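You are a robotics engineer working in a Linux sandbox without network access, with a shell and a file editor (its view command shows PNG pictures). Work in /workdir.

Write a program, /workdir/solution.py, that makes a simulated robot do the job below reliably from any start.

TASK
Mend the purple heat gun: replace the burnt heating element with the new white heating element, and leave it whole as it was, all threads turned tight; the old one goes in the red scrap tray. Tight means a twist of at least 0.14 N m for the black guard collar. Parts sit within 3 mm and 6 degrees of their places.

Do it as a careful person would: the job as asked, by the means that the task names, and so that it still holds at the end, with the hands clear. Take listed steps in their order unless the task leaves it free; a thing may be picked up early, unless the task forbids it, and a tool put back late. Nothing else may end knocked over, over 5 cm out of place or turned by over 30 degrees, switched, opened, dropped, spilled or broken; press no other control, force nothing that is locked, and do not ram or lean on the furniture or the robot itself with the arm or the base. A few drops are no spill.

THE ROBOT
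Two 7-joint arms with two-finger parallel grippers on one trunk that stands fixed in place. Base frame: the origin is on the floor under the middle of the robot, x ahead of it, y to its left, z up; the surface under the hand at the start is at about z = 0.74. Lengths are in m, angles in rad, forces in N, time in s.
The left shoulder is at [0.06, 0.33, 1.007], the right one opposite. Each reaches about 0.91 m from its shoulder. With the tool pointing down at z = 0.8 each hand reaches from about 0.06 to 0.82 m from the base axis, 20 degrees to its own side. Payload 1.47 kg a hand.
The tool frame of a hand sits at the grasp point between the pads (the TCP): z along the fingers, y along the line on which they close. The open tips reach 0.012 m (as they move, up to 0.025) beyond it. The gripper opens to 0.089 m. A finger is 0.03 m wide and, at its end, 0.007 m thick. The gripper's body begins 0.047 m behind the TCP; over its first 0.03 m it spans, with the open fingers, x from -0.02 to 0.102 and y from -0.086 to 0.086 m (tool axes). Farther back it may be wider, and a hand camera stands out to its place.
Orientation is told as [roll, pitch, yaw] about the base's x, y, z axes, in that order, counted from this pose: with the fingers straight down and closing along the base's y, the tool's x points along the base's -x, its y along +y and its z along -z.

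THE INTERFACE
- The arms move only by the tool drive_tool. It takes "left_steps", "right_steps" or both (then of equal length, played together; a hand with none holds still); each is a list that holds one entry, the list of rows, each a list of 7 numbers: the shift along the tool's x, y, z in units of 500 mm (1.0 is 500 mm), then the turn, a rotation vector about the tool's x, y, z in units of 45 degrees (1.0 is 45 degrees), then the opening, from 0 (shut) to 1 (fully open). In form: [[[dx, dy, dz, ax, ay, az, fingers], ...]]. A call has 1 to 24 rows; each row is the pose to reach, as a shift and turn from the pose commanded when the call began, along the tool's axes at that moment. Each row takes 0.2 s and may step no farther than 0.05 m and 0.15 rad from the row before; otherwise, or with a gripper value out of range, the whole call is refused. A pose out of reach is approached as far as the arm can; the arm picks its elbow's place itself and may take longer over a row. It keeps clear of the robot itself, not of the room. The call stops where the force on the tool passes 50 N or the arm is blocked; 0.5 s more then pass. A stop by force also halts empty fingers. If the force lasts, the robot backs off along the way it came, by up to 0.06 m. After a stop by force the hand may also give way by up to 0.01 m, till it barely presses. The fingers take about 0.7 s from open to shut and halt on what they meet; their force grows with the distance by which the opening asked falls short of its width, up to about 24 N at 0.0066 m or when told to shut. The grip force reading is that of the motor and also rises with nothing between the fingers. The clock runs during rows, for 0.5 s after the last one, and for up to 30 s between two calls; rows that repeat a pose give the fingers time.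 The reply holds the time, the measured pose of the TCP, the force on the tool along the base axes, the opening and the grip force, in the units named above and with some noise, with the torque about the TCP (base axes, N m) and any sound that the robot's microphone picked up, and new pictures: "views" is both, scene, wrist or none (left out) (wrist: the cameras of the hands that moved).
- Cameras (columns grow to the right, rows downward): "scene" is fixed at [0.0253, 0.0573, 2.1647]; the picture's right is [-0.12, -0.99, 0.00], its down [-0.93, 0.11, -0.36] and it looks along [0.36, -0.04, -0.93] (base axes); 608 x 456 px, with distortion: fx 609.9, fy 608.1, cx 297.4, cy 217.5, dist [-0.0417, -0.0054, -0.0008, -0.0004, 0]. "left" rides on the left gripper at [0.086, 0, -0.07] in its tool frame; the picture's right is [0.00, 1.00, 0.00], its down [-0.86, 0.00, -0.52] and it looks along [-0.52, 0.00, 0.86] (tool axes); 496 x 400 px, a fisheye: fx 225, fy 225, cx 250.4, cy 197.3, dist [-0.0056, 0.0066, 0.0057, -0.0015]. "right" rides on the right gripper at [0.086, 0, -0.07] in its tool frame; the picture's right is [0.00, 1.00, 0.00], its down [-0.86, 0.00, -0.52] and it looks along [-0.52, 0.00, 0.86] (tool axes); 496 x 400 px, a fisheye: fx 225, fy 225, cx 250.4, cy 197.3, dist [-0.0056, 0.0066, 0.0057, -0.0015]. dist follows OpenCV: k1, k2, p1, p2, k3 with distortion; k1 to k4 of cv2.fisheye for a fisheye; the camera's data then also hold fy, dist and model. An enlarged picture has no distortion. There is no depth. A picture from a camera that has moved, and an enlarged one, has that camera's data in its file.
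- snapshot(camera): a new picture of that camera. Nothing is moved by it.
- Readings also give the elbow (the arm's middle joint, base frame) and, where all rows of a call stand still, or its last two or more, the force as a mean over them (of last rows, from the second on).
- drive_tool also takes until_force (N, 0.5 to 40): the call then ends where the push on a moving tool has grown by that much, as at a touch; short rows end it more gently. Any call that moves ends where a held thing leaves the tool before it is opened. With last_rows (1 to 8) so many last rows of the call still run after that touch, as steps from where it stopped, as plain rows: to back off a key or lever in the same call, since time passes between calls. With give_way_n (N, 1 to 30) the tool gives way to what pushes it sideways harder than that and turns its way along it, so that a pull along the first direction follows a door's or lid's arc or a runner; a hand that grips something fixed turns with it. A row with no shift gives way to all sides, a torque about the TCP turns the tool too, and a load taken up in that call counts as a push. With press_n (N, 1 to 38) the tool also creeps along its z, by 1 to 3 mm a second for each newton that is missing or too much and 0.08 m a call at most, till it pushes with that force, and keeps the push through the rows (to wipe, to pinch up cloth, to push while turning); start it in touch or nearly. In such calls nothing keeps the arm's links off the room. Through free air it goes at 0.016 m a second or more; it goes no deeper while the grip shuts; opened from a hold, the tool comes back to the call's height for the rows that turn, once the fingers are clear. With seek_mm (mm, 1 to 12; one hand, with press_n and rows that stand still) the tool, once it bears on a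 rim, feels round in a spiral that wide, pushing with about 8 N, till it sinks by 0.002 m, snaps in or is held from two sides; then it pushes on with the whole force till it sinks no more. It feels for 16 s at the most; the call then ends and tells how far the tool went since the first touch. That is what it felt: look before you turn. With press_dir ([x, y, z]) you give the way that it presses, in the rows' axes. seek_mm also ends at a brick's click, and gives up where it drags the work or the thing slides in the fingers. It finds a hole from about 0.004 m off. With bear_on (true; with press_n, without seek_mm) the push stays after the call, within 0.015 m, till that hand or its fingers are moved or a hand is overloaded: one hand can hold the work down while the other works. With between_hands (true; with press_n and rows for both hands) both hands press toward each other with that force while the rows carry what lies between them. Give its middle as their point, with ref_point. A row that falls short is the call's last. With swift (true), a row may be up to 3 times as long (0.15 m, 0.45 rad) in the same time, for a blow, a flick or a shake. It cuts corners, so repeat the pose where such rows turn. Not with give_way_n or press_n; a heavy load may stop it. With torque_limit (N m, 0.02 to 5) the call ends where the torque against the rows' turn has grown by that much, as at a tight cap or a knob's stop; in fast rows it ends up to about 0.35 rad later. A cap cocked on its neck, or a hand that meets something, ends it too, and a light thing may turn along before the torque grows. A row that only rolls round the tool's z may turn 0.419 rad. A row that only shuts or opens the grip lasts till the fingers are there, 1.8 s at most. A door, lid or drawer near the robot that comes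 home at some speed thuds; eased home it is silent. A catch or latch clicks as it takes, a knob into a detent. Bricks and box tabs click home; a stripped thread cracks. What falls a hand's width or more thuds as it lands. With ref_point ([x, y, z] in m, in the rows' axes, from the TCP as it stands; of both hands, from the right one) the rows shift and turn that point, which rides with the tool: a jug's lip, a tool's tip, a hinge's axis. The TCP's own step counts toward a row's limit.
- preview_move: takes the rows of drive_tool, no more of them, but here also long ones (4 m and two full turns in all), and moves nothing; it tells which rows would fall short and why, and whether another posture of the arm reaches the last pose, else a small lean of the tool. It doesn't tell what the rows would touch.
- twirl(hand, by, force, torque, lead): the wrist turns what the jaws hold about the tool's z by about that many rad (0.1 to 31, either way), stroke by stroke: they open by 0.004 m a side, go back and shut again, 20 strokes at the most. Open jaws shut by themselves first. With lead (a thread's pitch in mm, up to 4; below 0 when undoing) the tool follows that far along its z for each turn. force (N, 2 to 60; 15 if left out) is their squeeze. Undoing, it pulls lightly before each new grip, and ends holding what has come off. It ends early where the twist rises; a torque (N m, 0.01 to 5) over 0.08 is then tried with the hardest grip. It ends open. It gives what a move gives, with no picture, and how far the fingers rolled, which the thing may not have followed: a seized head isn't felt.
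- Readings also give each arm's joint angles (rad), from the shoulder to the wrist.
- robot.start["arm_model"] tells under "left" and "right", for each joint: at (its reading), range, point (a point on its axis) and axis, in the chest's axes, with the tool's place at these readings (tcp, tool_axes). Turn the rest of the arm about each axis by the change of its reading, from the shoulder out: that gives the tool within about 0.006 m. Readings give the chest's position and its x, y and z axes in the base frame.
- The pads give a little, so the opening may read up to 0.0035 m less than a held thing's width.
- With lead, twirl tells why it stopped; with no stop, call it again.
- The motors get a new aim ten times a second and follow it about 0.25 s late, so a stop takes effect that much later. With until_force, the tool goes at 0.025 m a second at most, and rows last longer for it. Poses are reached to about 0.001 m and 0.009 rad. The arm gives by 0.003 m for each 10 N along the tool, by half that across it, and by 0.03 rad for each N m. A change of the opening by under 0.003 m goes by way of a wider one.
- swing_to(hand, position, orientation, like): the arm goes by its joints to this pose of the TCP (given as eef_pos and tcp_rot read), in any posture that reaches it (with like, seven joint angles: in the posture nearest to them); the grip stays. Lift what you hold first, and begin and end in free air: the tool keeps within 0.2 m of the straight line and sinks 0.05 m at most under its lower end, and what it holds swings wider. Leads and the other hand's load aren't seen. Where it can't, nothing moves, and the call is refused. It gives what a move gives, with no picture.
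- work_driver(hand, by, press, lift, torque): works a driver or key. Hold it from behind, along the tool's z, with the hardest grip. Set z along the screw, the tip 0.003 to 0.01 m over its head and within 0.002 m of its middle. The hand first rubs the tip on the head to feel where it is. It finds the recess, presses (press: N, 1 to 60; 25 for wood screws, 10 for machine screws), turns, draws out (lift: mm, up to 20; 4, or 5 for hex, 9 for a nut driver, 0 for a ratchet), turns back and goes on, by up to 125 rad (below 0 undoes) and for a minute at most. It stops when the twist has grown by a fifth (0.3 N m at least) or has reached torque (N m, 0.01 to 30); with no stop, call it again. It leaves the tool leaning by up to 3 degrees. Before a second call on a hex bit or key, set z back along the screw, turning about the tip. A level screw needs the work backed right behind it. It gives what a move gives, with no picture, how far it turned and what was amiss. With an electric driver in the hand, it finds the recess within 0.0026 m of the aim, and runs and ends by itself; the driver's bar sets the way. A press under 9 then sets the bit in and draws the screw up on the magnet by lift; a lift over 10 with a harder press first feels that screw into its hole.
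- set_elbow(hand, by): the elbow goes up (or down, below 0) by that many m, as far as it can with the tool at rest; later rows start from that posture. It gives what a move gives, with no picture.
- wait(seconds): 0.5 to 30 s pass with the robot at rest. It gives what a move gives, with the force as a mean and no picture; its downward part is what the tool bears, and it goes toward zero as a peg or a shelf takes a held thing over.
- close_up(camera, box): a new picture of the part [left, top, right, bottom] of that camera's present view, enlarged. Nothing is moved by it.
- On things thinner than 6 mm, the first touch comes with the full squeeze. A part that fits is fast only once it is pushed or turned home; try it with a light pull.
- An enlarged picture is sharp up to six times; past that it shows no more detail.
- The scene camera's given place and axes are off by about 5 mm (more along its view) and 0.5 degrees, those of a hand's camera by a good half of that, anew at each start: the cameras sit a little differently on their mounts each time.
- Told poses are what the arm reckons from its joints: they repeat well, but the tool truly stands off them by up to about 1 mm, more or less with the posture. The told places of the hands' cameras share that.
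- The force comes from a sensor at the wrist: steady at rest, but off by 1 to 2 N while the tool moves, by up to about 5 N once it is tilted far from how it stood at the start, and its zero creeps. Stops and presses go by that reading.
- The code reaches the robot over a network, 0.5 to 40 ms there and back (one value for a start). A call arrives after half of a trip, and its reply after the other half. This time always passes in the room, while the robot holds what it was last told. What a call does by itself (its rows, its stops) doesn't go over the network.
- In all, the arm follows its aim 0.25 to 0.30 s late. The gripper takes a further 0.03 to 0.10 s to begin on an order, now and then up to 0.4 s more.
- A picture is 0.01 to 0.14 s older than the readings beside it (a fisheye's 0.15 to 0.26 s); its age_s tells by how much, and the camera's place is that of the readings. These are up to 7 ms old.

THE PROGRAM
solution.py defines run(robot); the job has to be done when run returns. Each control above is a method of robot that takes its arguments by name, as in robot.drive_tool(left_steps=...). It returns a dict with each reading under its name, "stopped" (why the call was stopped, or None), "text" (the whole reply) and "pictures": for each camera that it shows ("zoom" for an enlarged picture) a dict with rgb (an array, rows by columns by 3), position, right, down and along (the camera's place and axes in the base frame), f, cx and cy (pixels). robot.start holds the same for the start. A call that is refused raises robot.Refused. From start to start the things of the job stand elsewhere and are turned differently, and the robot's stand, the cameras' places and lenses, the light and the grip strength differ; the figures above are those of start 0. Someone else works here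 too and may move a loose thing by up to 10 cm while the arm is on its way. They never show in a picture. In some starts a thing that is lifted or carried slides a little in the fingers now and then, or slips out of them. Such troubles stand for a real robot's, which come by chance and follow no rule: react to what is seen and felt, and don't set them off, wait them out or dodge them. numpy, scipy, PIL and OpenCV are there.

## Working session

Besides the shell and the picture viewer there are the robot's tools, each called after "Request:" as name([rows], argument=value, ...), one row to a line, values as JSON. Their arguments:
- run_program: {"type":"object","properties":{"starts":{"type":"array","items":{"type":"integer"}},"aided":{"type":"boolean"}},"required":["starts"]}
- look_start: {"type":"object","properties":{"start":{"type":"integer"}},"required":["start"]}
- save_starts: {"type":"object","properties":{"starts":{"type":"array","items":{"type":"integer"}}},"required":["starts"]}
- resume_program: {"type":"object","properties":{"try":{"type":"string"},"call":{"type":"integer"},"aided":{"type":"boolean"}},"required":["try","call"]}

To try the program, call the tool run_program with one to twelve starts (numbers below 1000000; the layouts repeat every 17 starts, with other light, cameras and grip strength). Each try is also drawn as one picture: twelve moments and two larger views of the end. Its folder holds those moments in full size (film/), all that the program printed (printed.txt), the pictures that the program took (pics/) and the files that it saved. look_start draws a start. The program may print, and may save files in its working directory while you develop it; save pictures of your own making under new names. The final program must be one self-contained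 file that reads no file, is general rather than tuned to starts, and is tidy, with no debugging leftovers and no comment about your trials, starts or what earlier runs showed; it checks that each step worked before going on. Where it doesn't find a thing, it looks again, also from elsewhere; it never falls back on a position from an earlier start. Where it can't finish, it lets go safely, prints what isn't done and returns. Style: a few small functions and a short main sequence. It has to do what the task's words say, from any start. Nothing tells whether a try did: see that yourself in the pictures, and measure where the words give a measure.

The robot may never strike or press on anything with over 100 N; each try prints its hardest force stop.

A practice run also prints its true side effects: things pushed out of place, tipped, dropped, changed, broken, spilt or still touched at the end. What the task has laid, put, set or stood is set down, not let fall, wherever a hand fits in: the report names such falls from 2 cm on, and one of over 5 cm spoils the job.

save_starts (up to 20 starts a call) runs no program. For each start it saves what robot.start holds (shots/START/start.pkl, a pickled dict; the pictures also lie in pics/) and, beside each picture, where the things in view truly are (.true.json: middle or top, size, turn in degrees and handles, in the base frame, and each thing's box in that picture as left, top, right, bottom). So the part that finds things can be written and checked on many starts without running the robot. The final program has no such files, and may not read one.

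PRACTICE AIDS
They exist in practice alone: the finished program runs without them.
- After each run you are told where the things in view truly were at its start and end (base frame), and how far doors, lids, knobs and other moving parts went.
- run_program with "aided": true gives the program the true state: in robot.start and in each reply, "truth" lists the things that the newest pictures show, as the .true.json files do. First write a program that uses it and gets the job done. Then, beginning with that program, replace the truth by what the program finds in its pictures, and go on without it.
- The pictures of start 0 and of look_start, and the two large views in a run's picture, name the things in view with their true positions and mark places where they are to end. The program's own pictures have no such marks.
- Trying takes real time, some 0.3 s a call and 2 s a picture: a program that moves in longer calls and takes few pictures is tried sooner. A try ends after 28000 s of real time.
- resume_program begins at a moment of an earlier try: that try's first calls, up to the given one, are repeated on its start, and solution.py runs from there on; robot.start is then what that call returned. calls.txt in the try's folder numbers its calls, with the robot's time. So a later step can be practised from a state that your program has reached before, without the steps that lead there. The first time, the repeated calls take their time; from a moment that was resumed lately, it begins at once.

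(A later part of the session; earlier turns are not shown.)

```bash
cd /workdir; sed -n 1,520p dev/main.py
```

```text
"""Mends the purple heat gun: collar and tube off, elements swapped, tube and collar back on.

Parts are found by fitting their outlines to enlarged pictures of the hand cameras. A pose is a
centre and a frame, whose z is the part's axis and whose y runs through an element's two pins.
A hand's frame is that of its roll, pitch and yaw: upright with the fingers down. A part is stood
up or laid down by taking it at one of the pitches OVER and UNDER and putting it at the other.
"""
import re
from collections import namedtuple
from dataclasses import dataclass

import cv2
import numpy as np
from scipy.spatial.transform import Rotation

UP = np.array([0.0, 0.0, 1.0])
TOOL_AXES = np.diag([-1.0, 1.0, -1.0])
UPRIGHT = np.eye(3)
LYING = Rotation.from_euler('y', -90, degrees=True).as_matrix()
OVER, UNDER = np.radians([55, -35])     # pitches with the camera over and under the fingers
FULL_OPENING = 0.0888
TABLE = 0.74
SOCKET_TOP = TABLE + 0.130
CLEAR = TABLE + 0.245                   # a hand at this height carries any part over the gun
HIGH = TABLE + 0.36                     # a hand at this height may swing freely
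THREAD = 0.006                          # how far the collar is screwed down
CELL = 0.002
GRID = np.mgrid[0.1:0.9:CELL, -0.7:0.7:CELL, :1][..., 0].transpose(1, 2, 0)

Pose = namedtuple('Pose', 'centre frame')
Grip = namedtuple('Grip', 'merit hand pos angles')


class Trouble(Exception):
    """A step did not work out."""


def heading(angle):
    return np.array([np.cos(angle), np.sin(angle), 0.0])


def bearing(vector):
    return np.arctan2(vector[1], vector[0])


def wrap(angle, middle=0.0):
    return (angle - middle + np.pi) % (2 * np.pi) - np.pi + middle


def slope(rise, run):
    """The angle of a line, whichever way round it is taken."""
    return wrap(2 * np.arctan2(rise, run)) / 2


def frame_of(angles):
    return Rotation.from_euler('xyz', angles).as_matrix()


def at_height(point, z):
    return np.array([point[0], point[1], z])


def apart(a, b):
    return np.linalg.norm((a - b)[:2])


def alike(angles, others, within):
    return abs(wrap(np.subtract(angles, others))).max() < within


def with_axis(frame, axis):
    """The frame, turned the shortest way till its z lies along an axis."""
    return Rotation.align_vectors([axis], [frame[:, 2]])[0].as_matrix() @ frame


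def stance(frame):
    """1 for an upright part, 0 for a lying one and -1 for one that is upside down."""
    return int(np.sign(frame[2, 2]) * (abs(frame[2, 2]) > 0.7))


# ---------------------------------------------------------------- the parts

def arc(radius, height, start=-2.0, end=2.0, count=40, y=0.0, face=0):
    """Points of a circle round the axis (mm), in quarter turns from the side facing the camera.
    With face 1 or -1 they show only from above or from below."""
    return [(y, radius, height, start + (k + 0.5) / count * (end - start), 0, face)
            for k in range(count)]


def flanks(radius, low, high, count, y=0.0):
    """Points of a cylinder's two contour lines (mm)."""
    return [(y, radius, h, side, 1, 0) for side in (-1, 1) for h in np.linspace(low, high, count)]


def pin(y):
    return (flanks(1.75, -28.5, -22.5, 5, y) + arc(1.75, -19.3, -0.7, 0.7, 5, y, -1)
            + arc(0.6, -30.5, -0.6, 0.6, 6, y, 1) + arc(0.7, -30.5, 1.4, 2.6, 6, y, -1))


def outline(*pieces):
    return np.array(sum(pieces, [])) * [1e-3, 1e-3, 1e-3, 1, 1, 1]


ELEMENT_EDGES = outline(
    *[arc(13, 4 * ring + h, -0.65, 0.65, 6) for ring in range(8) for h in (-7.25, -6.05)],
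    pin(-6.5), pin(6.5), flanks(13, -18.5, 27, 12),
    arc(13, -19.3, -0.9, 0.9, 12), arc(13, -19.3, 1.1, 2.9, 8, face=-1),
    arc(11.4, 30.8, -0.9, 0.9, 10), arc(11.4, 30.8, 1.1, 2.9, 12, face=1))
TUBE_EDGES = outline(
    arc(15, 33, count=48, face=1), arc(16.5, 33, -1, 1, 16), arc(16.5, 33, 1, 3, 16, face=1),
    flanks(16.5, -12, 28, 8), arc(20.5, -31, -1, 1, 12),
    arc(20.5, -33, 1, 3, 16, face=-1), arc(15, -33, count=24, face=-1))
COLLAR_EDGES = outline(
    arc(26.6, -15, -0.9, 0.9, 24), arc(25.5, -3.5, -0.8, 0.8, 10), flanks(26.1, -13, 9, 5),
    arc(25.9, 10.8, 0.9, 1.5, 8, face=1), arc(25.9, 10.8, -1.5, -0.9, 8, face=1),
    arc(22, 15, -1, 1, 8), arc(22, 15, 1.5, 2.5, 10, face=1),
    arc(16.9, 15, -1, 1, 24, face=1), arc(16.9, 15, 1, 3, 8, face=1),
    arc(26.6, -15, 1, 3, 24, face=-1), arc(21, -15, count=24, face=-1))
SOCKET_EDGES = outline(
    arc(14.3, 0, count=48), arc(14.2, -3, -0.9, 0.9, 20), arc(20.6, -3.8, 1, 3, 24),
    arc(2, 0, count=16, y=-6.5), arc(2, 0, count=16, y=6.5))


@dataclass(eq=False)
class Part:
    """A round part: its looks, its measures, and where it was last known to be."""
    name: str
    edges: np.ndarray
    width: float
    length: float
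    seat: float                 # height of its centre in the whole gun
    hold: float = 0.0           # it is held so far above its centre
    pinned: bool = False
    least: float = 0.9          # the least score of a true fit
    blur: float = 0.15          # how far its edges are from true circles (mm)
    shades: tuple = (0, 9)      # its brightness as a share of the table's
    pose: Pose = None
    lost: bool = False

    def resting(self, point, frame):
        """The part's pose when it rests on a point, turned as a frame is."""
        x, y, z = frame[:, 2]
        return Pose(point + (abs(z) * self.length + np.hypot(x, y) * self.width) / 2 * UP, frame)

    def on_table(self, point, reach, way):
        """The guess and the span for the part in a stance, within a reach (mm) of a point."""
        point = at_height(point, TABLE + 0.002)
        if way:
            return self.resting(point, np.diag([1, way, way])), [reach, reach, 4, 0, 0, 0]
        spin = 95 if self.pinned and reach < 20 else 0
        return self.resting(point, LYING), [4, reach, reach, 185, 5, spin]


# ---------------------------------------------------------------- seeing

def project(picture, points):
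    v = (points - picture['position']) @ picture['axes'].T
    if picture.get('model') == 'fisheye':
        radius = np.hypot(v[..., 0], v[..., 1]) + 1e-9
        gain = np.arctan2(radius, v[..., 2]) / radius
    else:
        gain = 1 / np.maximum(v[..., 2], 1e-3)
    return picture['f'] * gain[..., None] * v[..., :2] + [picture['cx'], picture['cy']]


def sample(image, pixels):
    return cv2.remap(image, pixels.astype(np.float32), None, cv2.INTER_LINEAR)


def edge_field(picture, blur):
    """Cosine and sine of twice the direction of the edges, weighted by their local prominence."""
    image = cv2.GaussianBlur(picture['rgb'].astype(np.float32), (0, 0), 0.9)
    gradient = cv2.Scharr(image, -1, 1, 0) + 1j * cv2.Scharr(image, -1, 0, 1)
    twice, power = -(gradient ** 2).sum(2), (abs(gradient) ** 2).sum(2)
    around = cv2.GaussianBlur(power, (0, 0), 1.3 * blur + 1.5) + 6 * np.median(power) + 1
    weight = picture.get('mask', 1) / around
    return cv2.GaussianBlur(np.dstack([twice.real, twice.imag]), (0, 0), blur) * weight[..., None]


def masked(picture, part, table_colour):
    """The picture with a mask that keeps only what is grey and about as bright as the part."""
    shade = cv2.GaussianBlur(picture['rgb'].astype(np.float32), (0, 0), 1) / table_colour
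    low, high = shade.min(2), shade.max(2)
    mask = (low > 0.75 * high - 0.02) & (low >= part.shades[0]) & (high < part.shades[1])
    spread = cv2.erode if part.shades[0] else cv2.dilate
    return dict(picture, mask=spread(mask.astype(np.uint8), np.ones((7, 7), np.uint8)))


def drawn(picture, edges, centres, frames):
    """Where an outline's points show for each pose, their directions, and which of them show."""
    y, radius, height, quarters, lengthwise, face = edges.T
    eye = np.einsum('nji,nj->in', frames, picture['position'] - centres)[..., None]
    graze = np.arccos(np.minimum(1, radius / np.hypot(eye[0], eye[1] - y)))
    angle = np.arctan2(eye[1] - y, eye[0]) + quarters * np.where(lengthwise, graze, np.pi / 2)
    cos, sin = np.cos(angle), np.sin(angle)
    points = np.stack([radius * cos, y + radius * sin, height + 0 * cos], -1)
    along = np.stack([(lengthwise - 1) * sin, (1 - lengthwise) * cos, lengthwise + 0 * cos], -1)
    here, next_to = (project(picture, centres[:, None] + p @ frames.transpose(0, 2, 1))
                     for p in (points, points + 1e-4 * along))
    step = next_to - here
    shows = face * (eye[2] - height) >= 0.2 * abs(face) * np.hypot(eye[0], eye[1])
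    return here, np.arctan2(step[..., 1], step[..., 0]), shows


def agreement(picture, field, edges, centres, frames):
    pixels, direction, shows = drawn(picture, edges, centres, frames)
    found = sample(field, pixels)
    agrees = found[..., 0] * np.cos(2 * direction) + found[..., 1] * np.sin(2 * direction)
    return (agrees * shows).sum(1) / shows.sum(1)


def fit(picture, part, guess, span, mesh=2.5, starts=3):
    """Likely poses of a part, as (score, pose), refined from the best of a grid. Span is how far
    it may be from the guess along the guess's x, y, z (mm) and round them (degrees)."""
    unit = np.array([1e-3] * 3 + [np.pi / 180] * 3)
    span, step = span * unit, np.array([mesh] * 3 + [3 * mesh] * 2 + [30]) * unit
    pixels_per_mm = picture['f'] / np.linalg.norm(guess.centre - picture['position']) / 1000
    fields = [edge_field(picture, max(0.7, blur * pixels_per_mm))
              for blur in np.geomspace(0.4 * mesh, part.blur, 4)]

    def poses(q):
        return (guess.centre + q[:, :3] @ guess.frame.T,
                guess.frame @ Rotation.from_euler('XYZ', q[:, 3:]).as_matrix())

    def ranked(q, field, edges):
        scores = [agreement(picture, field, edges, *poses(batch))
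                  for batch in np.array_split(q, len(q) // 2000 + 1)]
        return q[np.argsort(-np.concatenate(scores))]

    ticks = [np.arange(-(s // d), s // d + 1) * d for s, d in zip(span, step)]
    grid = ranked(np.stack(np.meshgrid(*ticks), -1).reshape(-1, 6), fields[0], part.edges[::5])
    random, found = np.random.default_rng(0), []
    while len(grid) and len(found) < starts:
        q, spread = grid[0], np.diag(np.minimum(span, step)) ** 2
        grid = grid[(abs(grid - q) > np.maximum(1.5 * step, span / 6)).any(1)]
        for level in range(16):
            tries = np.clip(random.multivariate_normal(q, spread, 300), -span, span)
            best = ranked(tries, fields[level // 4], part.edges)[:30]
            q, spread = best.mean(0), 0.3 * spread + 1.2 * np.cov(best.T)
        centres, frames = poses(q[None])
        score = agreement(picture, fields[-1], part.edges, centres, frames)[0]
        found.append((score, Pose(centres[0], frames[0])))
    return found


def best_fits(picture, part, guesses, **options):
    found = [item for guess in guesses for item in fit(picture, part, *guess, **options)]
    return sorted(found, key=lambda item: -item[0])


def is_purple(red, green, blue):
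    return (blue > 1.35 * green + 5) & (red > 1.1 * green)


def is_red(red, green, blue):
    return (red > 2.2 * green + 10) & (red > 2.2 * blue + 10) & (green < 1.35 * blue + 5)


def is_vivid(*channels):
    return np.min(channels, 0) < 0.68 * np.max(channels, 0) - 8


def cells(picture, coloured, z):
    """Which cells of the GRID show in a colour, seen on the plane at height z."""
    colours = sample(cv2.GaussianBlur(picture['rgb'], (0, 0), 1), project(picture, GRID + z * UP))
    return coloured(*colours.astype(float).transpose(2, 0, 1))


def patch(picture, coloured, z):
    """Area and middle of the largest patch of a colour, seen on the plane at height z."""
    mask = cells(picture, coloured, z)
    count, labels = cv2.connectedComponents(cv2.dilate(mask.astype(np.uint8), np.ones((9, 9))))
    if count < 2:
        return 0.0, None
    inside = GRID[(labels == np.bincount(labels[mask]).argmax()) & mask]
    middle = cv2.minAreaRect(inside[:, :2].astype(np.float32))[0]
    return len(inside) * CELL ** 2, at_height(middle, z)


def low_things(picture):
    """The coloured things that stand on the table, as thin posts (x, y, radius, top)."""
    top = TABLE + 0.018
    covered = cells(picture, is_vivid, TABLE + 0.002) & cells(picture, is_vivid, top - 0.002)
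    return [(x, y, CELL / 2, top) for x, y, _ in GRID[covered]]


# ---------------------------------------------------------------- one hand

def clearance(pos, angles, opening, posts):
    """How far a gripper, taken as spheres (x, y, z, radius), keeps off upright posts."""
    finger = [(x, 0.004, -0.018, 0.004) for x in (-0.011, -0.004, 0.004, 0.011)]
    finger += [(0, 0.003, 0.002, 0.012), (0, 0.012, 0.024, 0.016), (0, 0.02, 0.055, 0.024)]
    spheres = [(x, side * (opening / 2 + y), z, r) for x, y, z, r in finger for side in (-1, 1)]
    spheres += [(0, y, z, 0.04) for y in (-0.02, 0.02) for z in (0.085, 0.13, 0.175)]
    spheres, posts = np.array(spheres + [(-0.08, 0, 0.08, 0.035)]), np.array(posts)
    centres = (pos + spheres[:, :3] @ frame_of(angles).T)[:, None]
    beside = np.linalg.norm(centres[..., :2] - posts[:, :2], axis=2) - posts[:, 2]
    return (np.maximum(beside, centres[..., 2] - posts[:, 3]) - spheres[:, 3:]).min()


class Hand:
    """An arm with its gripper and its camera."""

    def __init__(self, robot, side, sounds):
        self.robot, self.side = robot, side
        self.sounds = sounds        # the snaps and pops of the socket that were heard so far
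        self.sign = 1 if side == 'left' else -1
        self.shoulder = np.array([0.06, 0.33 * self.sign, 1.007])
        self.part = None            # what it holds
        self.hold = None            # the pose of that in the hand's frame
        self.picture = None         # the last one in which it looked for a part
        self.camera_error = np.zeros(6)
        self.note(robot.wait(seconds=0.5))
        self.grip = self.opening
        self.mount = self.snapshot()
        self.mount['position'] = (self.mount['position'] - self.pos) @ self.frame
        self.mount['axes'] = self.mount['axes'] @ self.frame

    def note(self, reply):
        """Takes in a reply, checks the hold, and returns why the call was stopped."""
        self.pos, self.angles, self.joints = (
            np.array(reply[f'{self.side}_{key}'], float)
            for key in ('eef_pos', 'tcp_rot', 'joint angles'))
        self.opening = reply[f'{self.side}_opening']
        self.angles[2] = wrap(self.angles[2], self.yaw_at(self.pos, self.joints[6] + np.pi))
        self.frame = frame_of(self.angles)
        self.load = -reply[f'{self.side}_contact_force'][2]
        self.sounds += re.findall(r'\b(?:snap|pop)\b', reply['text'])
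        if self.part:
            self.part.pose = Pose(self.pos + self.frame @ self.hold.centre,
                                  self.frame @ self.hold.frame)
            if self.opening < self.part.width - 0.006:
                part, self.part = self.part, None
                raise lose(part, 'slipped out of the fingers')
        return reply['stopped'] or ''

    def latched(self):
        return self.sounds[-1:] == ['snap']

    def yaw_at(self, point, turned=0.6):
        """The yaw at a point, turned so far from where the camera is toward the shoulder."""
        return bearing(point - self.shoulder) + self.sign * turned

    def unwound(self, yaw, point):
        """The yaw, counted so that the last joint gets there without passing its stop."""
        if abs(wrap(yaw - self.angles[2])) < 0.3:
            return wrap(yaw, self.angles[2])
        return wrap(yaw, self.yaw_at(point, np.pi - 0.35))

    def drawn_in(self, point, reach, z):
        """The point at height z, drawn in to within a reach of the shoulder."""
        share = min(1, reach / apart(point, self.shoulder))
        return at_height(self.shoulder + share * (point - self.shoulder), z)

    def go(self, pos=None, angles=None, step=0.03, rest=1, **options):
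        """Moves in a straight line, and returns whether until_force ended the move."""
        pos = self.pos if pos is None else pos
        angles = np.array(self.angles if angles is None else angles, float)
        angles[2] = self.unwound(angles[2], pos)
        for _ in range(5):
            shift, turn = pos - self.pos, angles - self.angles
            count = int(max(np.linalg.norm(shift) / step, np.linalg.norm(turn) / 0.12)) + 1
            rows = [self.row(self.pos + share * shift, self.angles + share * turn)
                    for share in np.minimum(1, np.arange(1, count + rest + 1) / count)[:24]]
            stopped = self.note(self.robot.drive_tool(**{f'{self.side}_steps': [rows]}, **options))
            if stopped and 'until_force' in options:
                return True
            if stopped:
                raise Trouble(f'the {self.side} hand was stopped: {stopped}')
            if count + rest <= 24:
                break
        short = np.linalg.norm(pos - self.pos) > 0.006 or abs(angles - self.angles).max() > 0.06
        if short and rest:
            raise Trouble(f'the {self.side} hand does not reach {pos.round(3)}')
        return False

    def row(self, pos, angles):
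        shift = (pos - self.pos) @ self.frame @ TOOL_AXES
        turn = Rotation.from_matrix(self.frame.T @ frame_of(angles)).as_rotvec() @ TOOL_AXES
        return [*map(float, shift / 0.5), *map(float, turn / (np.pi / 4)),
                float(min(1, self.grip / FULL_OPENING))]

    def settle(self, pos, angles):
        for _ in range(3):
            self.go(pos, angles, step=0.015)
            if apart(pos, self.pos) < 0.0004:
                break

    def touch(self, depth, force=2.5):
        """Sinks slowly, and returns whether it met something."""
        return self.go(self.pos - depth * UP, step=0.002, rest=0, until_force=force)

    def lower(self, pos, angles=None):
        """Comes down gently through what should be free air."""
        if self.go(pos, angles, step=0.01, until_force=7):
            raise Trouble(f'something is in the way of the {self.side} hand')

    def rise(self):
        if self.pos[2] < CLEAR - 0.005:
            self.go(at_height(self.pos, min(CLEAR, self.pos[2] + 0.03)), step=0.006, rest=0)
            self.go(self.drawn_in(self.pos, 0.67, CLEAR), rest=0,
                    step=0.012 if self.pos[2] > SOCKET_TOP else 0.03)

    def swing(self, pos, yaw):
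        """Swings by the joints to high over a point, which also sets the elbow straight. Where
        the arm finds no way for that, it goes there in a straight line."""
        self.go(self.drawn_in(self.pos, 0.45, HIGH), step=0.045, rest=0)
        ahead, pos = self.yaw_at(pos, 0), self.drawn_in(pos, 0.45, HIGH)
        like = np.array([-self.sign * ahead, 0, 0, 1.7, 0, 1.5,
                         wrap(self.sign * (yaw - ahead) - np.pi, -0.35)])
        try:
            self.note(self.robot.swing_to(hand=self.side, position=pos.tolist(),
                                          orientation=[0, 0, float(wrap(yaw))], like=like.tolist()))
        except self.robot.Refused:
            self.go(pos, [0, 0, yaw], step=0.04, rest=0)

    def travel(self, pos, angles):
        """Goes up, across and down to a pose."""
        self.rise()
        turn = abs(self.unwound(angles[2], pos) - self.angles[2])
        if turn > 1.8 or abs(self.joints[2]) > 0.7 or apart(pos, self.pos) > 0.46:
            self.swing(pos, angles[2])
        self.go(self.drawn_in(pos, 0.67, max(CLEAR, pos[2])), angles, step=0.04)
        if pos[2] < CLEAR - 0.1:
            self.go(self.drawn_in(pos, 0.69, CLEAR - 0.085), rest=0)
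        if pos[2] < CLEAR:
            self.lower(pos, angles)

    def home(self):
        spot = np.array([0.32, 0.42 * self.sign, HIGH])
        if np.linalg.norm(self.pos - spot) > 0.02:
            self.rise()
            self.swing(spot, self.yaw_at(spot))

    def fingers(self, opening):
        self.grip = opening
        self.go()

    def take_up(self, part):
        """Counts a part as held, if the fingers are as wide as it is."""
        if abs(self.opening - part.width) > 0.004:
            raise lose(part, 'is not between the fingers')
        self.part, self.grip = part, 0
        self.hold = Pose((part.pose.centre - self.pos) @ self.frame, self.frame.T @ part.pose.frame)

    def grasp(self, part, pos):
        part.lost = True
        self.lower(pos)
        self.fingers(0)
        self.take_up(part)
        part.lost = False

    def draw_off(self, load):
        """Lifts the held part off the gun, unless the gun's weight comes up with it."""
        part, pos = self.part, self.pos
        for lift in (0.007, 0.015):
            self.go(pos + lift * UP, step=0.007, rest=2)
            if self.load > load + 3:
                self.go(pos, step=0.003)
                self.release(0.018)
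                raise Trouble(f'the {part.name} sticks in the gun')

    def release(self, gap):
        part, self.part = self.part, None
        self.fingers(part.width + gap)

    def twirl(self, **how):
        stopped = self.note(self.robot.twirl(hand=self.side, **how))
        self.grip = self.opening
        return stopped

    def corrected(self, picture):
        """The picture, with the camera's place put right."""
        shift, turn = self.camera_error.reshape(2, 3) @ self.frame.T
        axes = Rotation.from_rotvec(turn).apply([picture[key] for key in ('right', 'down', 'along')])
        return dict(picture, position=picture['position'] + shift, axes=axes)

    def snapshot(self):
        return self.corrected(self.robot.snapshot(camera=self.side)['pictures'][self.side])

    def close_up(self, point, radius):
        point = (point - self.pos) @ self.frame
        half = max(42, self.mount['f'] * radius / np.linalg.norm(point - self.mount['position']))
        size = np.array(self.mount['rgb'].shape[1::-1])
        half = min(half, size.min() / 2)
        middle = np.clip(project(self.mount, point), half, size - half)
        box = [int(edge) for edge in (*(middle - half), *(middle + half))]
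        return self.corrected(self.robot.close_up(camera=self.side, box=box)['pictures']['zoom'])

    def see(self, part, *guesses, table_colour=None, **options):
        """Looks for a part about guesses (pose and span), and returns whether it is there.
        An element's spin is taken to be as before where its body hides its pins."""
        pose, span = guesses[0]
        self.picture = picture = self.close_up(pose.centre, 0.038 + np.median(span[:3]) / 1000)
        if table_colour is not None:
            picture = masked(picture, part, table_colour)
        score, (centre, frame) = best_fits(picture, part, guesses, **options)[0]
        if score < part.least:
            return False
        eye = picture['position'] - centre
        if part.pinned and part.pose and eye @ frame[:, 2] > 0.45 * np.linalg.norm(eye):
            frame = with_axis(part.pose.frame, frame[:, 2])
        part.pose, part.lost = Pose(centre, frame), False
        return True

    def measure_hold(self):
        """Looks how the part lies between the fingers by now."""
        part = self.part
        spin = 35 if part.pinned else 0
        for mesh, span in ((2.5, [8, 8, 18, 12, 12, spin]), (4.5, [18, 18, 24, 36, 36, spin])):
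            if self.see(part, (part.pose, span), mesh=mesh, starts=6):
                return self.take_up(part)
        raise Trouble(f'the {part.name} does not show between the fingers')

    def pose_for(self, goal):
        """The hand's position and angles that bring the held part to a pose."""
        frame = goal.frame @ self.hold.frame.T
        return goal.centre - frame @ self.hold.centre, Rotation.from_matrix(frame).as_euler('xyz')

    def resting_pose(self, point):
```

```bash
cd /workdir; sed -n 520,1000p dev/main.py
```

```text
    def resting_pose(self, point):
        """The hand's position and angles that put the held part on a point: a tube or collar
        upright if it can be, else lying with its lower end to the left and any pins level."""
        _, pins, axis = self.hold.frame.T
        lean = np.arctan2(axis[0], axis[2])
        pitch = min(1.1, wrap(np.pi - 2 * lean, 2.0) / 2)
        if -0.9 < lean < 0.75 and not self.part.pinned:
            angles = [0, -lean, 0.2 * self.sign]
        elif pitch < 0.3:
            angles = [-rolled(self.part, pins), pitch, -np.pi / 2 * np.sign(axis[0])]
        else:
            angles = [0, pitch, np.pi / 2 * self.sign]
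        frame = frame_of(angles)
        centre = self.part.resting(point, frame @ self.hold.frame).centre
        return centre - frame @ self.hold.centre, angles

    def set_down(self, point):
        """Puts the held part down on a point by touch, and lets go without rolling it."""
        part = self.part
        self.travel(*self.resting_pose(point + 0.04 * UP))
        self.measure_hold()
        pos, angles = self.resting_pose(point + 0.02 * UP)
        (self.lower if alike(angles, self.angles, 0.8) else self.travel)(pos, angles)
        if not self.touch(0.036):
            raise Trouble(f'there is nothing to set the {part.name} on')
        lying = not stance(part.pose.frame)
        self.release(0.0035 if lying else 0.018)
        self.go(rest=4 * lying)
        self.go(self.pos + 0.016 * UP, step=0.003, rest=0)
        self.go(self.pos + 0.04 * UP)

    def insert(self, goal, entry):
        """Lowers the held part by its entry depth to its seat. Where it lands on an edge, it is
        lifted and tried a little aside."""
        ticks = np.arange(-3, 4) * 0.0007
        offsets = sorted((np.array([x, y, 0]) for x in ticks for y in ticks), key=np.linalg.norm)
        slack = 0.006 if self.part.pinned else 0.002
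        for count in (9, 25):
            self.measure_hold()
            pos, angles = self.pose_for(goal)
            self.settle(pos + (entry + 0.003) * UP, angles)
            left = offsets[:count]
            while left:
                self.touch(self.pos[2] - pos[2] + 0.004, 3.5)
                if self.pos[2] < pos[2] + slack or self.part.pinned and self.latched():
                    return
                left = [o for o in left[1:] if apart(pos + o, self.pos) > 0.0003]
                self.go(self.pos + 0.0025 * UP, rest=0)
                if left:
                    self.go(at_height(pos + left[0], self.pos[2]), angles)
            self.go(at_height(self.pos, pos[2] + entry + 0.012), step=0.01)
        raise Trouble(f'the {self.part.name} does not go in')


def rolled(part, pins):
    """How far the fingers roll with an element's pins, which is not at all if those lie level."""
    tilt = slope(pins[2], pins[1])
    return 0.28 * np.sign(tilt) * (part.pinned and abs(tilt) > 0.35)


def lose(part, why):
    """Marks a part as to be looked for, and returns the trouble to raise."""
    part.lost = True
    return Trouble(f'the {part.name} {why}')


# ---------------------------------------------------------------- the bench

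class Bench:
    """The two hands and the things on the table: finding, taking and parking them."""

    def __init__(self, robot):
        sounds = []
        self.left, self.right = Hand(robot, 'left', sounds), Hand(robot, 'right', sounds)
        self.hands = self.left, self.right
        element = dict(edges=ELEMENT_EDGES, width=0.026, length=0.061, seat=SOCKET_TOP + 0.0195,
                       hold=0.012, pinned=True, least=0.62)
        self.parts = self.collar, self.tube, self.old, self.new = (
            Part('collar', COLLAR_EDGES, 0.051, 0.030, SOCKET_TOP, hold=0.003, least=0.66,
                 blur=0.35, shades=(0, 0.5)),
            Part('tube', TUBE_EDGES, 0.0325, 0.066, SOCKET_TOP + 0.029),
            Part('burnt element', shades=(0, 0.5), **element),
            Part('white element', shades=(0.42, 9), **element))
        self.socket = Part('socket', SOCKET_EDGES, 0.029, 0.003, SOCKET_TOP)
        self.gun = self.handle = self.tray = None
        self.fitter = None          # the hand that works over the gun
        self.clutter = []           # low things round the part that was found last
        self.blocked = []           # spots where a part could not be put down
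        self.failed = []            # grips that did not work

    def use(self, hand):
        """Sends the other hand out of the way."""
        (self.left if hand is self.right else self.right).home()
        return hand

    def nearest(self, point):
        return min(self.hands, key=lambda hand: apart(point, hand.shoulder))

    def seated(self, part, above=0.0):
        return Pose(at_height(self.gun, part.seat + above), UPRIGHT)

    def on_gun(self, part):
        return apart(part.pose.centre, self.gun) < 0.03 and part.pose.centre[2] > SOCKET_TOP - 0.01

    def others(self, part):
        return [other.pose.centre for other in self.parts if other is not part and other.pose]

    def find_colour(self, name, coloured, z):
        for lookout in (None, (0.36, 0.15), (0.45, 0.35), (0.3, 0.3)):
            for hand in self.hands if lookout else ():
                spot = np.array([lookout[0], lookout[1] * hand.sign, HIGH])
                hand.travel(spot, [0, 0, 0.3 * hand.sign])
            area, middle = max((patch(hand.snapshot(), coloured, z) for hand in self.hands),
                               key=lambda found: found[0])
            if area > 0.003:
                return middle
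        raise Trouble(f'the {name} is not to be seen')

    def find_nozzle(self):
        self.gun = body = self.find_colour('heat gun', is_purple, TABLE + 0.07)
        hand = self.use(self.nearest(body))
        for shift in ((-0.09, 0.03), (-0.05, -0.06), (-0.15, 0.1)):
            spot = hand.drawn_in(body + [*shift, 0], 0.56, HIGH)
            hand.travel(spot, [0, 0, hand.yaw_at(spot, 0.4)])
            wide = self.seated(self.tube), [110, 110, 4, 0, 0, 0]
            if hand.see(self.tube, wide, mesh=4, starts=6):
                self.gun = self.tube.pose.centre
                self.handle = heading(bearing(body - self.gun))
                self.fitter = self.nearest(self.gun)
                return
        raise Trouble('the nozzle is not to be seen')

    def calibrate(self, hand):
        """The nozzle stands still: how it seems to move from view to view is the camera's error."""
        rim = at_height(self.gun, self.tube.seat + 0.033)
        views = [(rim + 0.045 * UP, [0, 0, yaw]) for yaw in hand.yaw_at(rim, np.array([3.8, 2.2, 0.6]))
                 if apart(rim, hand.shoulder) < 0.67]
        views += [(rim + 0.02 * heading(yaw) + 0.085 * UP, [0, UNDER, yaw])
                  for yaw in hand.yaw_at(rim, np.array([0.3, 0.8, 1.3]))]
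        hand.camera_error = np.zeros(6)
        self.use(hand).travel(*views[0])
        terms = [np.diag([0, 0, 0.8] + [0.13] * 3 + [0.08] * 3)]
        values = [terms[0][:, 2] * rim[2]]
        for view in views:
            hand.go(*view, rest=2)
            if hand.see(self.tube, (self.seated(self.tube), [12, 12, 12, 0, 0, 0])):
                seen = self.tube.pose.centre + 0.033 * UP
                ray = seen - hand.pos - hand.frame @ hand.mount['position']
                terms.append(np.hstack([UPRIGHT, -hand.frame, np.cross(UPRIGHT, ray) @ hand.frame]))
                values.append(seen)
        if len(values) < 4:
            raise Trouble('the nozzle does not show from close by')
        solved = np.linalg.lstsq(np.vstack(terms), np.concatenate(values), rcond=None)[0]
        self.gun, hand.camera_error = solved[:3], solved[3:]

    def over_gun(self):
        hand = self.use(self.fitter)
        hand.travel(at_height(self.gun, CLEAR), [0, 0, hand.yaw_at(self.gun)])
        return hand

    def sight(self, part):
        """Checks from above that a part is seated on the gun, and takes the gun's place from it."""
        hand = self.over_gun()
        seen = hand.see(part, (self.seated(part), [8, 8, 0 if part.pinned else 8, 0, 0, 0]))
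        if not seen or abs(part.pose.centre[2] - part.seat) > 0.0025:
            raise lose(part, 'is not in its seat')
        self.gun = part.pose.centre
        return hand

    def fell_back(self, part):
        """Looks whether a part that got lost over the gun has stayed on it."""
        if not self.on_gun(part) or part.pinned and self.on_gun(self.tube):
            return False
        hand = self.over_gun()
        if part.pinned:
            return (not hand.see(self.socket, (self.seated(self.socket), [6, 6, 3, 0, 0, 20]))
                    and hand.see(part, (self.seated(part), [8, 8, 0, 0, 0, 0])))
        return hand.see(part, (self.seated(part, 0.032), [12, 12, 40, 25, 25, 0]), mesh=4, starts=6)

    def search(self, part):
        """Looks for a lost part, beginning where it was last."""
        part.lost = True
        if part.pose and self.fell_back(part):
            return
        last = part.pose.centre if part.pose else self.gun + [-0.12, 0.1, 0]
        tiles = [np.array([self.gun[0] + x, y, 0]) for x in (-0.16, 0.06)
                 for y in (-0.36, -0.12, 0.12, 0.36)]
        tiles.sort(key=lambda tile: apart(tile, last) + 0.2 * (tile[1] * last[1] < 0))
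        for turned in (0.6, 2.6):
            for tile in [last] + tiles:
                hand = self.use(self.nearest(tile))
                spot = hand.drawn_in(tile, 0.61, CLEAR + 0.04)
                hand.travel(spot, [0, 0, hand.yaw_at(spot, turned)])
                if self.spy(hand, part, tile):
                    return
        raise Trouble(f'the {part.name} is not to be seen')

    def spy(self, hand, part, tile):
        """Picks the likeliest places from a wide picture, and looks closely at each."""
        ways = (0, -1) if part.pinned else (1, 0, -1)
        picture = hand.close_up(at_height(tile, TABLE), 0.155)
        colour = np.percentile(picture['rgb'], 80, axis=(0, 1))
        guesses = [part.on_table(tile, 135, way) for way in ways]
        tried = []
        for score, pose in best_fits(masked(picture, part, colour), part, guesses, mesh=5, starts=8):
            fresh = all(apart(pose.centre, spot) > 0.025 for spot in tried + self.others(part))
            if score > 0.27 and fresh and len(tried) < 2:
                tried.append(pose.centre)
                guesses = [part.on_table(pose.centre, 25, way) for way in ways]
                if hand.see(part, *guesses, table_colour=colour, starts=6):
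                    self.clutter = low_things(hand.picture)
                    return True
        return False

    def confirm(self, hand, part):
        """Takes a close look at a part, and returns whether it is still where it was."""
        if self.on_gun(part):
            return hand.see(part, (part.pose, [6, 6, 8, 6, 6, 0]))
        return hand.see(part, part.on_table(part.pose.centre, 12, stance(part.pose.frame)), starts=8)

    def user(self, part):
        return self.right if part.pinned else self.fitter

    def loose(self):
        return [part for part in self.parts if part.pose and not self.on_gun(part)]

    def room(self, part, pos, angles):
        """How far the fingers, opened round a part, and the hand keep off all else."""
        posts = [(*self.gun[:2], 0.035, self.tube.seat + 0.035), (*self.tray[:2], 0.07, TABLE + 0.035)]
        posts += [(*(self.gun + along * self.handle)[:2], 0.035, SOCKET_TOP)
                  for along in (0.04, 0.08, 0.12)]
        posts += [(*other.pose.centre[:2], 0.03, 2 * other.pose.centre[2] - TABLE)
                  for other in self.loose() if other is not part]
        return min(0.02, clearance(pos, angles, 1.4 * part.width, posts + self.clutter))

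    def ways_to_take(self, part):
        """Hands, their angles and the places along a part to take it at, the handiest first.
        A part that lies ready before the gun is taken so that it can be stood up."""
        centre, (_, pins, axis), way = part.pose.centre, part.pose.frame.T, stance(part.pose.frame)
        hand = self.user(part)
        if apart(centre, hand.shoulder) > 0.62 and not self.on_gun(part):
            hand = self.nearest(centre)
        if way < 0 or way and part.pinned:
            return [(hand, [0, UNDER, yaw], way * part.hold) for yaw in (0, -0.6, 0.6, 1.2 * hand.sign)]
        if way:
            return [(hand, [0, 0, yaw], part.hold)
                    for yaw in hand.yaw_at(centre, np.arange(0.6, 3.1, 0.6))]
        ways = [(hand, [rolled(part, pins @ frame_of([0, 0, yaw])), 0, yaw], hold)
                for yaw in (bearing(axis), bearing(-axis))
                for hold in np.linspace(part.hold, -0.008, 4)]
        ready = (axis[1] < -0.92 and not rolled(part, pins) and centre[0] < self.gun[0] - 0.08
                 and centre[1] > -0.2 and apart(centre, self.right.shoulder) < 0.62)
        return [(self.right, [0, OVER, bearing(axis)], part.hold)] * ready + ways

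    def best_grip(self, part):
        """The grip with the most room that has not failed yet."""
        grips = []
        for rank, (hand, angles, hold) in enumerate(self.ways_to_take(part)):
            pos = part.pose.centre + hold * part.pose.frame[:, 2] + 0.017 * frame_of(angles)[:, 2]
            pos[2] = max(pos[2], TABLE + 0.028)
            merit = 0 if self.on_gun(part) else self.room(part, pos, angles)
            if angles[1] == OVER:
                merit += 0.03 if merit > 0.006 else -0.03
            merit += 0.003 * (apart(pos, hand.pos) < 0.03 and alike(angles, hand.angles, 0.3))
            merit -= 0.06 * sum(apart(pos, grip.pos) < 0.005 and alike(angles, grip.angles, 0.3)
                                for grip in self.failed)
            grips.append(Grip(merit - 0.0003 * rank, hand, pos, angles))
        return max(grips, key=lambda grip: grip.merit)

    def pick(self, part):
        """Takes a part from wherever it has got to, and returns the hand that holds it."""
        if part is self.collar and self.on_gun(part) and part.pose.centre[2] < part.seat + 0.01:
            return self.unscrew()
        for _ in range(5):
            _, hand, pos, angles = self.best_grip(part)
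            self.use(hand).fingers(1.4 * part.width)
            hand.travel(pos + 0.05 * UP, angles)
            if not self.confirm(hand, part):
                self.search(part)
                continue
            grip = self.best_grip(part)
            if grip.hand is hand and alike(grip.angles, angles, 0.7):
                hand.settle(grip.pos + 0.04 * UP, grip.angles)
                load = hand.load
                self.failed.append(grip)
                hand.grasp(part, grip.pos)
                self.failed.pop()
                if self.on_gun(part):
                    hand.draw_off(load)
                return hand
        raise Trouble(f'the {part.name} does not stay put')

    def onto_collar(self, hand, z):
        """Sets the open fingers round the collar, square to the thread."""
        hand.fingers(self.collar.width + 0.018)
        angles = [0, 0, hand.yaw_at(self.gun)]
        hand.settle(at_height(self.gun, min(hand.pos[2], CLEAR - 0.025)), angles)
        hand.lower(at_height(self.gun, z + 0.0205), angles)

    def unscrew(self):
        hand, collar = self.sight(self.tube), self.collar
        self.onto_collar(hand, collar.pose.centre[2])
        if 'come off' not in hand.twirl(by=-20, force=24, torque=1.0, lead=-3):
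            raise lose(collar, 'does not come off')
        collar.pose = Pose(hand.pos - 0.021 * UP, hand.frame)
        hand.take_up(collar)
        return hand

    def put_aside(self, hand):
        """Puts the held part down before the gun, where it and the others are best taken again."""
        part = hand.part

        def merit(spot):
            pos, angles = hand.resting_pose(spot)
            part.pose = part.resting(spot, frame_of(angles) @ hand.hold.frame)
            crowd = min(0.11, *(apart(spot, other) for other in self.others(part) + self.blocked))
            far = apart(spot, hand.shoulder) > 0.65 or apart(spot, self.user(part).shoulder) > 0.61
            liked = 0.2 if stance(part.pose.frame) else -0.09
            return (sum(self.best_grip(other).merit for other in self.loose()) + crowd - far
                    + 2 * self.room(part, pos, angles) - 0.01 * abs(spot[1] - liked))

        spot = max((np.array([self.gun[0] - 0.17, y, TABLE]) for y in np.arange(-0.27, 0.31, 0.03)),
                   key=merit)
        try:
            hand.set_down(spot)
        finally:
            self.blocked += [spot] * (hand.part is part)

    def fetch(self, part):
        """Gets a part into the hand that is to use it, the right way round."""
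        for _ in range(8):
            hand = self.pick(part)
            upness = hand.hold.frame[2, 2]
            usable = part is self.old or (0.3 < upness < 0.94 if part.pinned else upness > 0.94)
            if hand is self.user(part) and usable:
                return hand
            self.put_aside(hand)
        raise Trouble(f'the {part.name} does not come to lie handy')

    def look_for_tray(self, hand, angles):
        for _ in range(3):
            before = self.tray
            hand.travel(at_height(before + 0.17 * frame_of(angles)[:, 2], CLEAR), angles)
            self.tray = self.find_colour('tray', is_red, TABLE + 0.02)
            if apart(before, self.tray) < 0.025:
                return

    def free_hands(self):
        """Puts down what is still held, and lifts both hands clear."""
        for hand in self.hands:
            if hand.part:
                self.put_aside(hand)
            elif hand.pos[2] < CLEAR - 0.005:
                hand.fingers(max(hand.opening + 0.008, 0.04))
            hand.rise()

    def recover(self):
        self.free_hands()
        for part in self.parts:
            if part.lost:
                self.search(part)


# ---------------------------------------------------------------- the steps

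def survey(bench):
    bench.tray = bench.find_colour('tray', is_red, TABLE + 0.02)
    bench.find_nozzle()
    for hand in sorted(bench.hands, key=lambda hand: hand is bench.fitter):
        bench.calibrate(hand)
    for part in (bench.collar, bench.tube, bench.old):
        part.pose = bench.seated(part)


def lay_out(bench, part):
    if part.pose is None:
        bench.search(part)
    if bench.best_grip(part).angles[1] != OVER:
        bench.put_aside(bench.pick(part))


def take_off(bench, part):
    if bench.on_gun(part):
        bench.put_aside(bench.pick(part))


def scrap(bench, part):
    hand = bench.fetch(part)
    angles = hand.resting_pose(bench.tray)[1]
    bench.look_for_tray(hand, angles)
    hand.set_down(at_height(bench.tray, TABLE + 0.004))
    seen = bench.confirm(hand, part)
    bench.look_for_tray(hand, angles)
    if not seen or apart(part.pose.centre, bench.tray) > 0.04:
        raise lose(part, 'is not in the tray')


def plug_in(bench, part):
    hand, socket = bench.fetch(part), bench.socket
    hand.go(hand.pos + 0.03 * UP, step=0.006)
    hand.measure_hold()
    pins = frame_of([0, UNDER, 0]) @ hand.hold.frame[:, 1]
    yaw = slope(pins[0], pins[1])
    hand.travel(at_height(bench.gun + 0.015 * heading(yaw), CLEAR - 0.025), [0, UNDER, yaw])
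    if not hand.see(socket, (bench.seated(socket), [8, 8, 3, 0, 0, 35])):
        raise Trouble('the socket does not show')
    way_round = np.sign(socket.pose.frame[:, 1] @ part.pose.frame[:, 1])
    goal = Pose(socket.pose.centre + (part.seat - socket.seat) * UP,
                socket.pose.frame * [way_round, way_round, 1])
    hand.go(hand.pose_for(goal)[0] + 0.03 * UP)
    hand.insert(goal, 0.011)
    hand.touch(0.01, 10)
    if hand.latched():
        hand.release(0.02)
        hand.go(hand.pos + 0.05 * hand.frame[:, 2], step=0.015, rest=0)
    if not hand.latched():
        raise Trouble(f'the {part.name} has not snapped home')


def put_on(bench, part, onto, above=0.0):
    """Fetches the tube or the collar and lowers it over what is seated on the gun."""
    if not bench.on_gun(part):
        bench.sight(onto)
    hand = bench.fetch(part)
    bench.over_gun()
    hand.insert(Pose(bench.seated(part, above).centre, with_axis(part.pose.frame, UP)), 0.06)
    hand.release(0.018)
    return hand


def refit_tube(bench):
    if not bench.fitter.latched():
        take_off(bench, bench.tube)
        plug_in(bench, bench.new)
    put_on(bench, bench.tube, bench.new)
    if not bench.sight(bench.tube).latched():
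        raise Trouble('the element has come loose')


def refit_collar(bench):
    collar = bench.collar
    hand = put_on(bench, collar, bench.tube, THREAD)
    bench.onto_collar(hand, collar.seat + THREAD)
    stopped = hand.twirl(by=20, force=20, torque=0.3, lead=3)
    hand.fingers(collar.width + 0.02)
    bench.sight(bench.tube)
    seen = hand.see(collar, (bench.seated(collar), [1, 1, 9, 0, 0, 0]))
    if 'twist' not in stopped or seen and collar.pose.centre[2] > bench.gun[2] - 0.0265:
        raise lose(collar, 'is not screwed home')


def attempt(bench, step, errors):
    """Tries a step until it works, and returns whether it did."""
    for _ in range(5):
        try:
            bench.recover()
            step()
            return True
        except errors as trouble:
            print('Trouble:', trouble)
    return False


def plan(bench):
    return [
        ('find the heat gun and the tray', lambda: survey(bench)),
        ('lay out the white element', lambda: lay_out(bench, bench.new)),
        ('unscrew the collar', lambda: take_off(bench, bench.collar)),
        ('take off the tube', lambda: take_off(bench, bench.tube)),
        ('put the burnt element in the tray', lambda: scrap(bench, bench.old)),
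        ('plug in the white element', lambda: plug_in(bench, bench.new)),
        ('put the tube back', lambda: refit_tube(bench)),
        ('screw the collar on tight', lambda: refit_collar(bench)),
    ]


def run(robot):
    bench, errors = Bench(robot), (Trouble, robot.Refused)
    steps = plan(bench)
    while steps and attempt(bench, steps[0][1], errors):
        steps.pop(0)
```

```bash
cd /workdir; sed -n 1000,1010p dev/main.py; cat dev/debug.py; cat dev/g1.py; cat dev/off.py
```

```text
        steps.pop(0)
    if steps:
        print('Not done:', '; '.join(name for name, _ in steps))
    for finish in (bench.free_hands, bench.left.home, bench.right.home):
        try:
            finish()
        except errors as trouble:
            print('Trouble:', trouble)


# ======== debug
import pickle as _pk, time as _time, traceback as _tb, sys as _sys
import warnings; warnings.simplefilter('ignore')
np.set_printoptions(suppress=True, precision=3, linewidth=170)
_N=[0]; _LAST={}; _CALLS=[0]; _RESUME=None; _LOG=open('log.txt','w') if _sys.argv[0]!='-c' else None
def _log(*a): print(*a,file=_LOG,flush=True)
def print(*a,**k):
    import builtins
    if 'file' not in k and _LOG: builtins.print(*a,file=_LOG,flush=True)
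    builtins.print(*a,**k)
_KEY={'collar':'black guard','tube':'steel','burnt element':'burnt','white element':'white'}
def _who():
    return '<'.join(f.name for f in _tb.extract_stack()[::-1][2:] if f.filename==__file__ and not f.name.startswith(('_','<')) and f.name not in ('run','go','note','attempt','see'))[:52]
_note=Hand.note
def _n(s,r):
    s.reply=r
    odd=[l.split('; the commanded')[0][:150] for l in r['text'].split('\n') if not l.startswith(('left_','right_','chest','time_s','right joints','left joints','taken')) and 'as much as was asked' not in l and 'pictures' not in l]
    if odd: _log('   >>',r['time_s'],s.side,odd,_who())
    return _note(s,r)
Hand.note=_n
class _R:
    def __init__(s,r): s._r=r
    def __getattr__(s,k):
        a=getattr(s._r,k)
        if k in ('start','Refused'): return a
        def f(**kw):
            _CALLS[0]+=1; r=a(**kw)
            if k in ('snapshot','close_up'): _LAST['truth']=r.get('truth'); _LAST['hand']=_LAST.get(kw['camera'])
            return r
        return f
_run=run
def run(robot): _run(_R(robot))
_plan=plan
def plan(b):
    steps=_plan(b); first=0; _LAST['bench']=b
    parts=[*b.parts,b.socket]
    if _RESUME:
        first,st=_pk.loads(bytes.fromhex(_RESUME)); _CALLS[0]+=st['calls']
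        for k,v in st['bench'].items(): setattr(b,k,None if v is None else np.array(v))
        for p,v in zip(parts,st['poses']): p.pose=v and Pose(np.array(v[0]),np.array(v[1]))
        for h,v in zip(b.hands,st['cal']): h.camera_error=np.array(v)
        b.fitter=getattr(b,st['fitter'])
        if first>5: b.left.sounds.append('snap')
    def wrapped(i,name,f):
        def _g():
            if i not in _LAST and i:
                _LAST[i]=1
                st=dict(calls=_CALLS[0],fitter=b.fitter.side,bench={k:getattr(b,k).tolist() for k in ('gun','tray','handle')},poses=[p.pose and (p.pose[0].tolist(),p.pose[1].tolist()) for p in parts],cal=[h.camera_error.tolist() for h in b.hands])
                _pk.dump(st,open('state%d.pk'%i,'wb'))
            _LAST['step']=i
            _log('== step',i,name,'call',_CALLS[0],'t',max(h.reply['time_s'] for h in b.hands)); return f()
        return _g
    return [(n,wrapped(i,n,f)) for i,(n,f) in enumerate(steps) if i>=first]
_hi=Hand.__init__
def _h(s,robot,side,snd): _LAST[side]=s; _hi(s,robot,side,snd)
Hand.__init__=_h
_best=best_fits
def best_fits(picture,part,guesses,**kw):
    t=_time.process_time(); out=_best(picture,part,guesses,**kw); h=_LAST['hand']; _N[0]+=1; score,pose=out[0]; guess=guesses[0][0]
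    T=[x for x in _LAST.get('truth') or [] if x['name'].startswith(_KEY.get(part.name,'?')) and 'centre' in x]
    err='err %s tilt %s yaw %s'%(((pose.centre-T[0]['centre'])*1000).round(1),T[0]['tilt'],T[0]['yaw']) if T else ''
    d=Rotation.from_matrix(guess.frame.T@pose.frame).as_euler('XYZ',degrees=True).round(1)
    _log('%03d t%.0f %s %s %.2f %s d%s %s %s | %.0fs %s'%(_N[0],h.reply['time_s'],h.side[0],part.name[:6],score,pose.centre.round(4).tolist(),((pose.centre-guess.centre)*1000).round(1),d,err,_time.process_time()-t,_who()))
    _pk.dump(dict(picture,tag=part.name,side=h.side,pos=h.pos,truth=_LAST.get('truth') or [],guesses=[(tuple(g),s) for g,s in guesses],kw=kw,out=[(s,tuple(p)) for s,p in out],edges=part.edges,who=_who()),open('%03d_%s.pkl'%(_N[0],part.name.split()[0]),'wb'))
    return out
_patch=patch
def patch(picture,coloured,z):
    a,m=_patch(picture,coloured,z); _log('   patch',coloured.__name__,round(a,4),m); return a,m
_touch=Hand.touch
def _t(s,depth,force=2.5):
    o=_touch(s,depth,force); _log('   touch',o,s.side[0],s.pos.round(4).tolist(),'open',s.opening,_who()); return o
Hand.touch=_t
_travel=Hand.travel
def _s(s,pos,angles):
    t=s.reply['time_s']; j=s.joints.copy()
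    try: _travel(s,pos,angles)
    finally: _log('   travel',s.side[0],pos.round(3),np.round(angles,2),'%.0fs'%(s.reply['time_s']-t),s.joints.round(1),_who())
Hand.travel=_s
_pf=Hand.pose_for
def _p(s,goal):
    p,a=_pf(s,goal); _log('   aim',p.round(4).tolist(),a.round(3)); return p,a
Hand.pose_for=_p
_init=Trouble.__init__
def _i(s,*a): _init(s,*a); print('TROUBLE',a,_who(),'call',_CALLS[0])
Trouble.__init__=_i
_cal=Bench.calibrate
def _c(s,h): _cal(s,h); _log('   cal',h.side,s.gun.round(4),(h.camera_error[:3]*1000).round(1),np.degrees(h.camera_error[3:]).round(2))
Bench.calibrate=_c
_gr=Hand.grasp
def _g2(s,part,pos):
    try: _gr(s,part,pos)
    finally: _log('   grasp',s.side[0],part.name,pos.round(4).tolist(),s.angles.round(2),'open',s.opening,'load',s.load,'room %.4f'%_LAST['bench'].room(part,pos,s.angles),'clutter',len(_LAST['bench'].clutter))
Hand.grasp=_g2
from off import *
import off, pickle, json, glob
class H:
    def __init__(s,side): s.side=side; s.sign=1 if side=='left' else -1; s.shoulder=np.array([0.06,0.33*s.sign,1.007]); s.pos=np.zeros(3); s.angles=np.zeros(3); s.part=None
    yaw_at=M.Hand.yaw_at; resting_pose=M.Hand.resting_pose
    def set_down(s,spot):
        pos,a=s.resting_pose(spot); s.part.pose=s.part.resting(spot,frame_of(a)@s.hold.frame); print('      set',s.part.name,s.side,spot.round(3),np.round(a,2)); s.part=None
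def bench(gun):
    b=off._B(); b.left,b.right=H('left'),H('right'); b.hands=b.left,b.right
    b.gun=np.array(gun); b.handle=np.array([0,-1.,0]); b.tray=b.gun+[-0.01,-0.295,0]; b.fitter=b.nearest(b.gun)
    for p in (b.collar,b.tube,b.old): p.pose=b.seated(p)
    return b
def take(b,p):
    g=b.best_grip(p); h=g.hand; F=frame_of(g.angles); h.part=p; h.hold=Pose((p.pose.centre-g.pos)@F,F.T@p.pose.frame)
    print('      take',p.name,h.side,g.pos.round(3),np.round(g.angles,2),'room %.4f'%b.room(p,g.pos,g.angles),'hold %.3f'%((g.pos-p.pose.centre)@p.pose.frame[:,2])); return h
for n in range(17):
    T={}
    for f in glob.glob(f'/workdir/shots/{n}/pics/*.true.json'):
        d=json.load(open(f)); L=d if isinstance(d,list) else d.get('things',d)
        for t in L: T.setdefault(t['name'],t)
    b=bench(T['steel nozzle tube']['centre'])
    if 'white heating element' not in T: print(n,'no white'); continue
    w=T['white heating element']; yaw=np.radians(w['yaw']-90)
    b.new.pose=Pose(np.array(w['centre']),frame_of([0,np.pi/2,yaw]))
    c=b.gun+[-0.01,0.21,0]; t=np.arange(-0.034,0.035,0.002)
    b.clutter=[(c[0]+x,c[1]+y,0.001,0.758) for x in t for y in t]
    print(n,b.gun,w['centre'],w['yaw'])
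    t0=time.time()
    if b.best_grip(b.new).angles[1]!=OVER: b.put_aside(take(b,b.new))
    h=b.fitter; h.part=b.collar; h.hold=Pose(np.array([0,0,-0.021]),np.eye(3)); b.put_aside(h)
    b.put_aside(take(b,b.tube)); take(b,b.new); print('      %.1fs'%(time.time()-t0))
import sys,pickle,glob,time
sys.path.insert(0,'/workdir/dev')
import numpy as np, cv2
np.set_printoptions(suppress=True,precision=3,linewidth=170)
import main as M
from main import *
def load(f):
    p=pickle.load(open(f,'rb')); p['file']=f; return p
def true(p,key):
    T=[x for x in p['truth'] if x['name'].startswith(key) and 'centre' in x]
    return T[0] if T else None
def part(name):
    return {p.name.split()[0]:p for p in PARTS}[name.split()[0]]
class _B(Bench):
    def __init__(s):
        H=M.Hand; M.Hand=lambda *a:None; Bench.__init__(s,None); M.Hand=H
_b=_B(); PARTS=[*_b.parts,_b.socket]
def _old(name):
    return {'white':Part('white element',ELEMENT_EDGES,0.15,0.026,0.061,0,0),'burnt':Part('burnt element',ELEMENT_EDGES,0.15,0.026,0.061,0,0),
     'tube':Part('tube',TUBE_EDGES,0.15,0,0,0,0),'collar':Part('collar',COLLAR_EDGES,0.35,0,0,0,0),'socket':Part('socket',SOCKET_EDGES,0.15,0,0,0,0)}[name.split()[0]]
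def draw(p,edges,poses,text='',size=500):
    k=size/max(p['rgb'].shape[:2]); im=cv2.resize(p['rgb'],None,fx=k,fy=k,interpolation=cv2.INTER_CUBIC)
    for pose,col in zip(poses,[(0,255,0),(255,0,0),(0,128,255),(255,255,0)]*9):
        px,_,sh=drawn(p,edges,pose[0][None],pose[1][None])
        for (u,v),s in zip(px[0],sh[0]):
            if s: cv2.circle(im,(int((u+.5)*k*8),int((v+.5)*k*8)),8,col,-1,cv2.LINE_AA,3)
    out=np.zeros((size,size,3),np.uint8); out[:im.shape[0],:im.shape[1]]=im[:size,:size]
    cv2.putText(out,text,(3,14),0,0.45,(255,255,0),1); return out
def mont(ims,cols,out='/workdir/dev/m0.png'):
    ims=ims+[ims[0]*0]*(-len(ims)%cols)
    cv2.imwrite(out,np.vstack([np.hstack(ims[i:i+cols]) for i in range(0,len(ims),cols)])[...,::-1])
if __name__=='__main__':
    cols,size,*fs=sys.argv[1:]
    ims=[]
    for f in fs:
        p=load(f); ims.append(draw(p,p['edges'],[p['out'][0][1]],'%s %.2f %s'%(f[5:-4],p['out'][0][0],p['who'][:24]),int(size)))
    mont(ims,int(cols))
```

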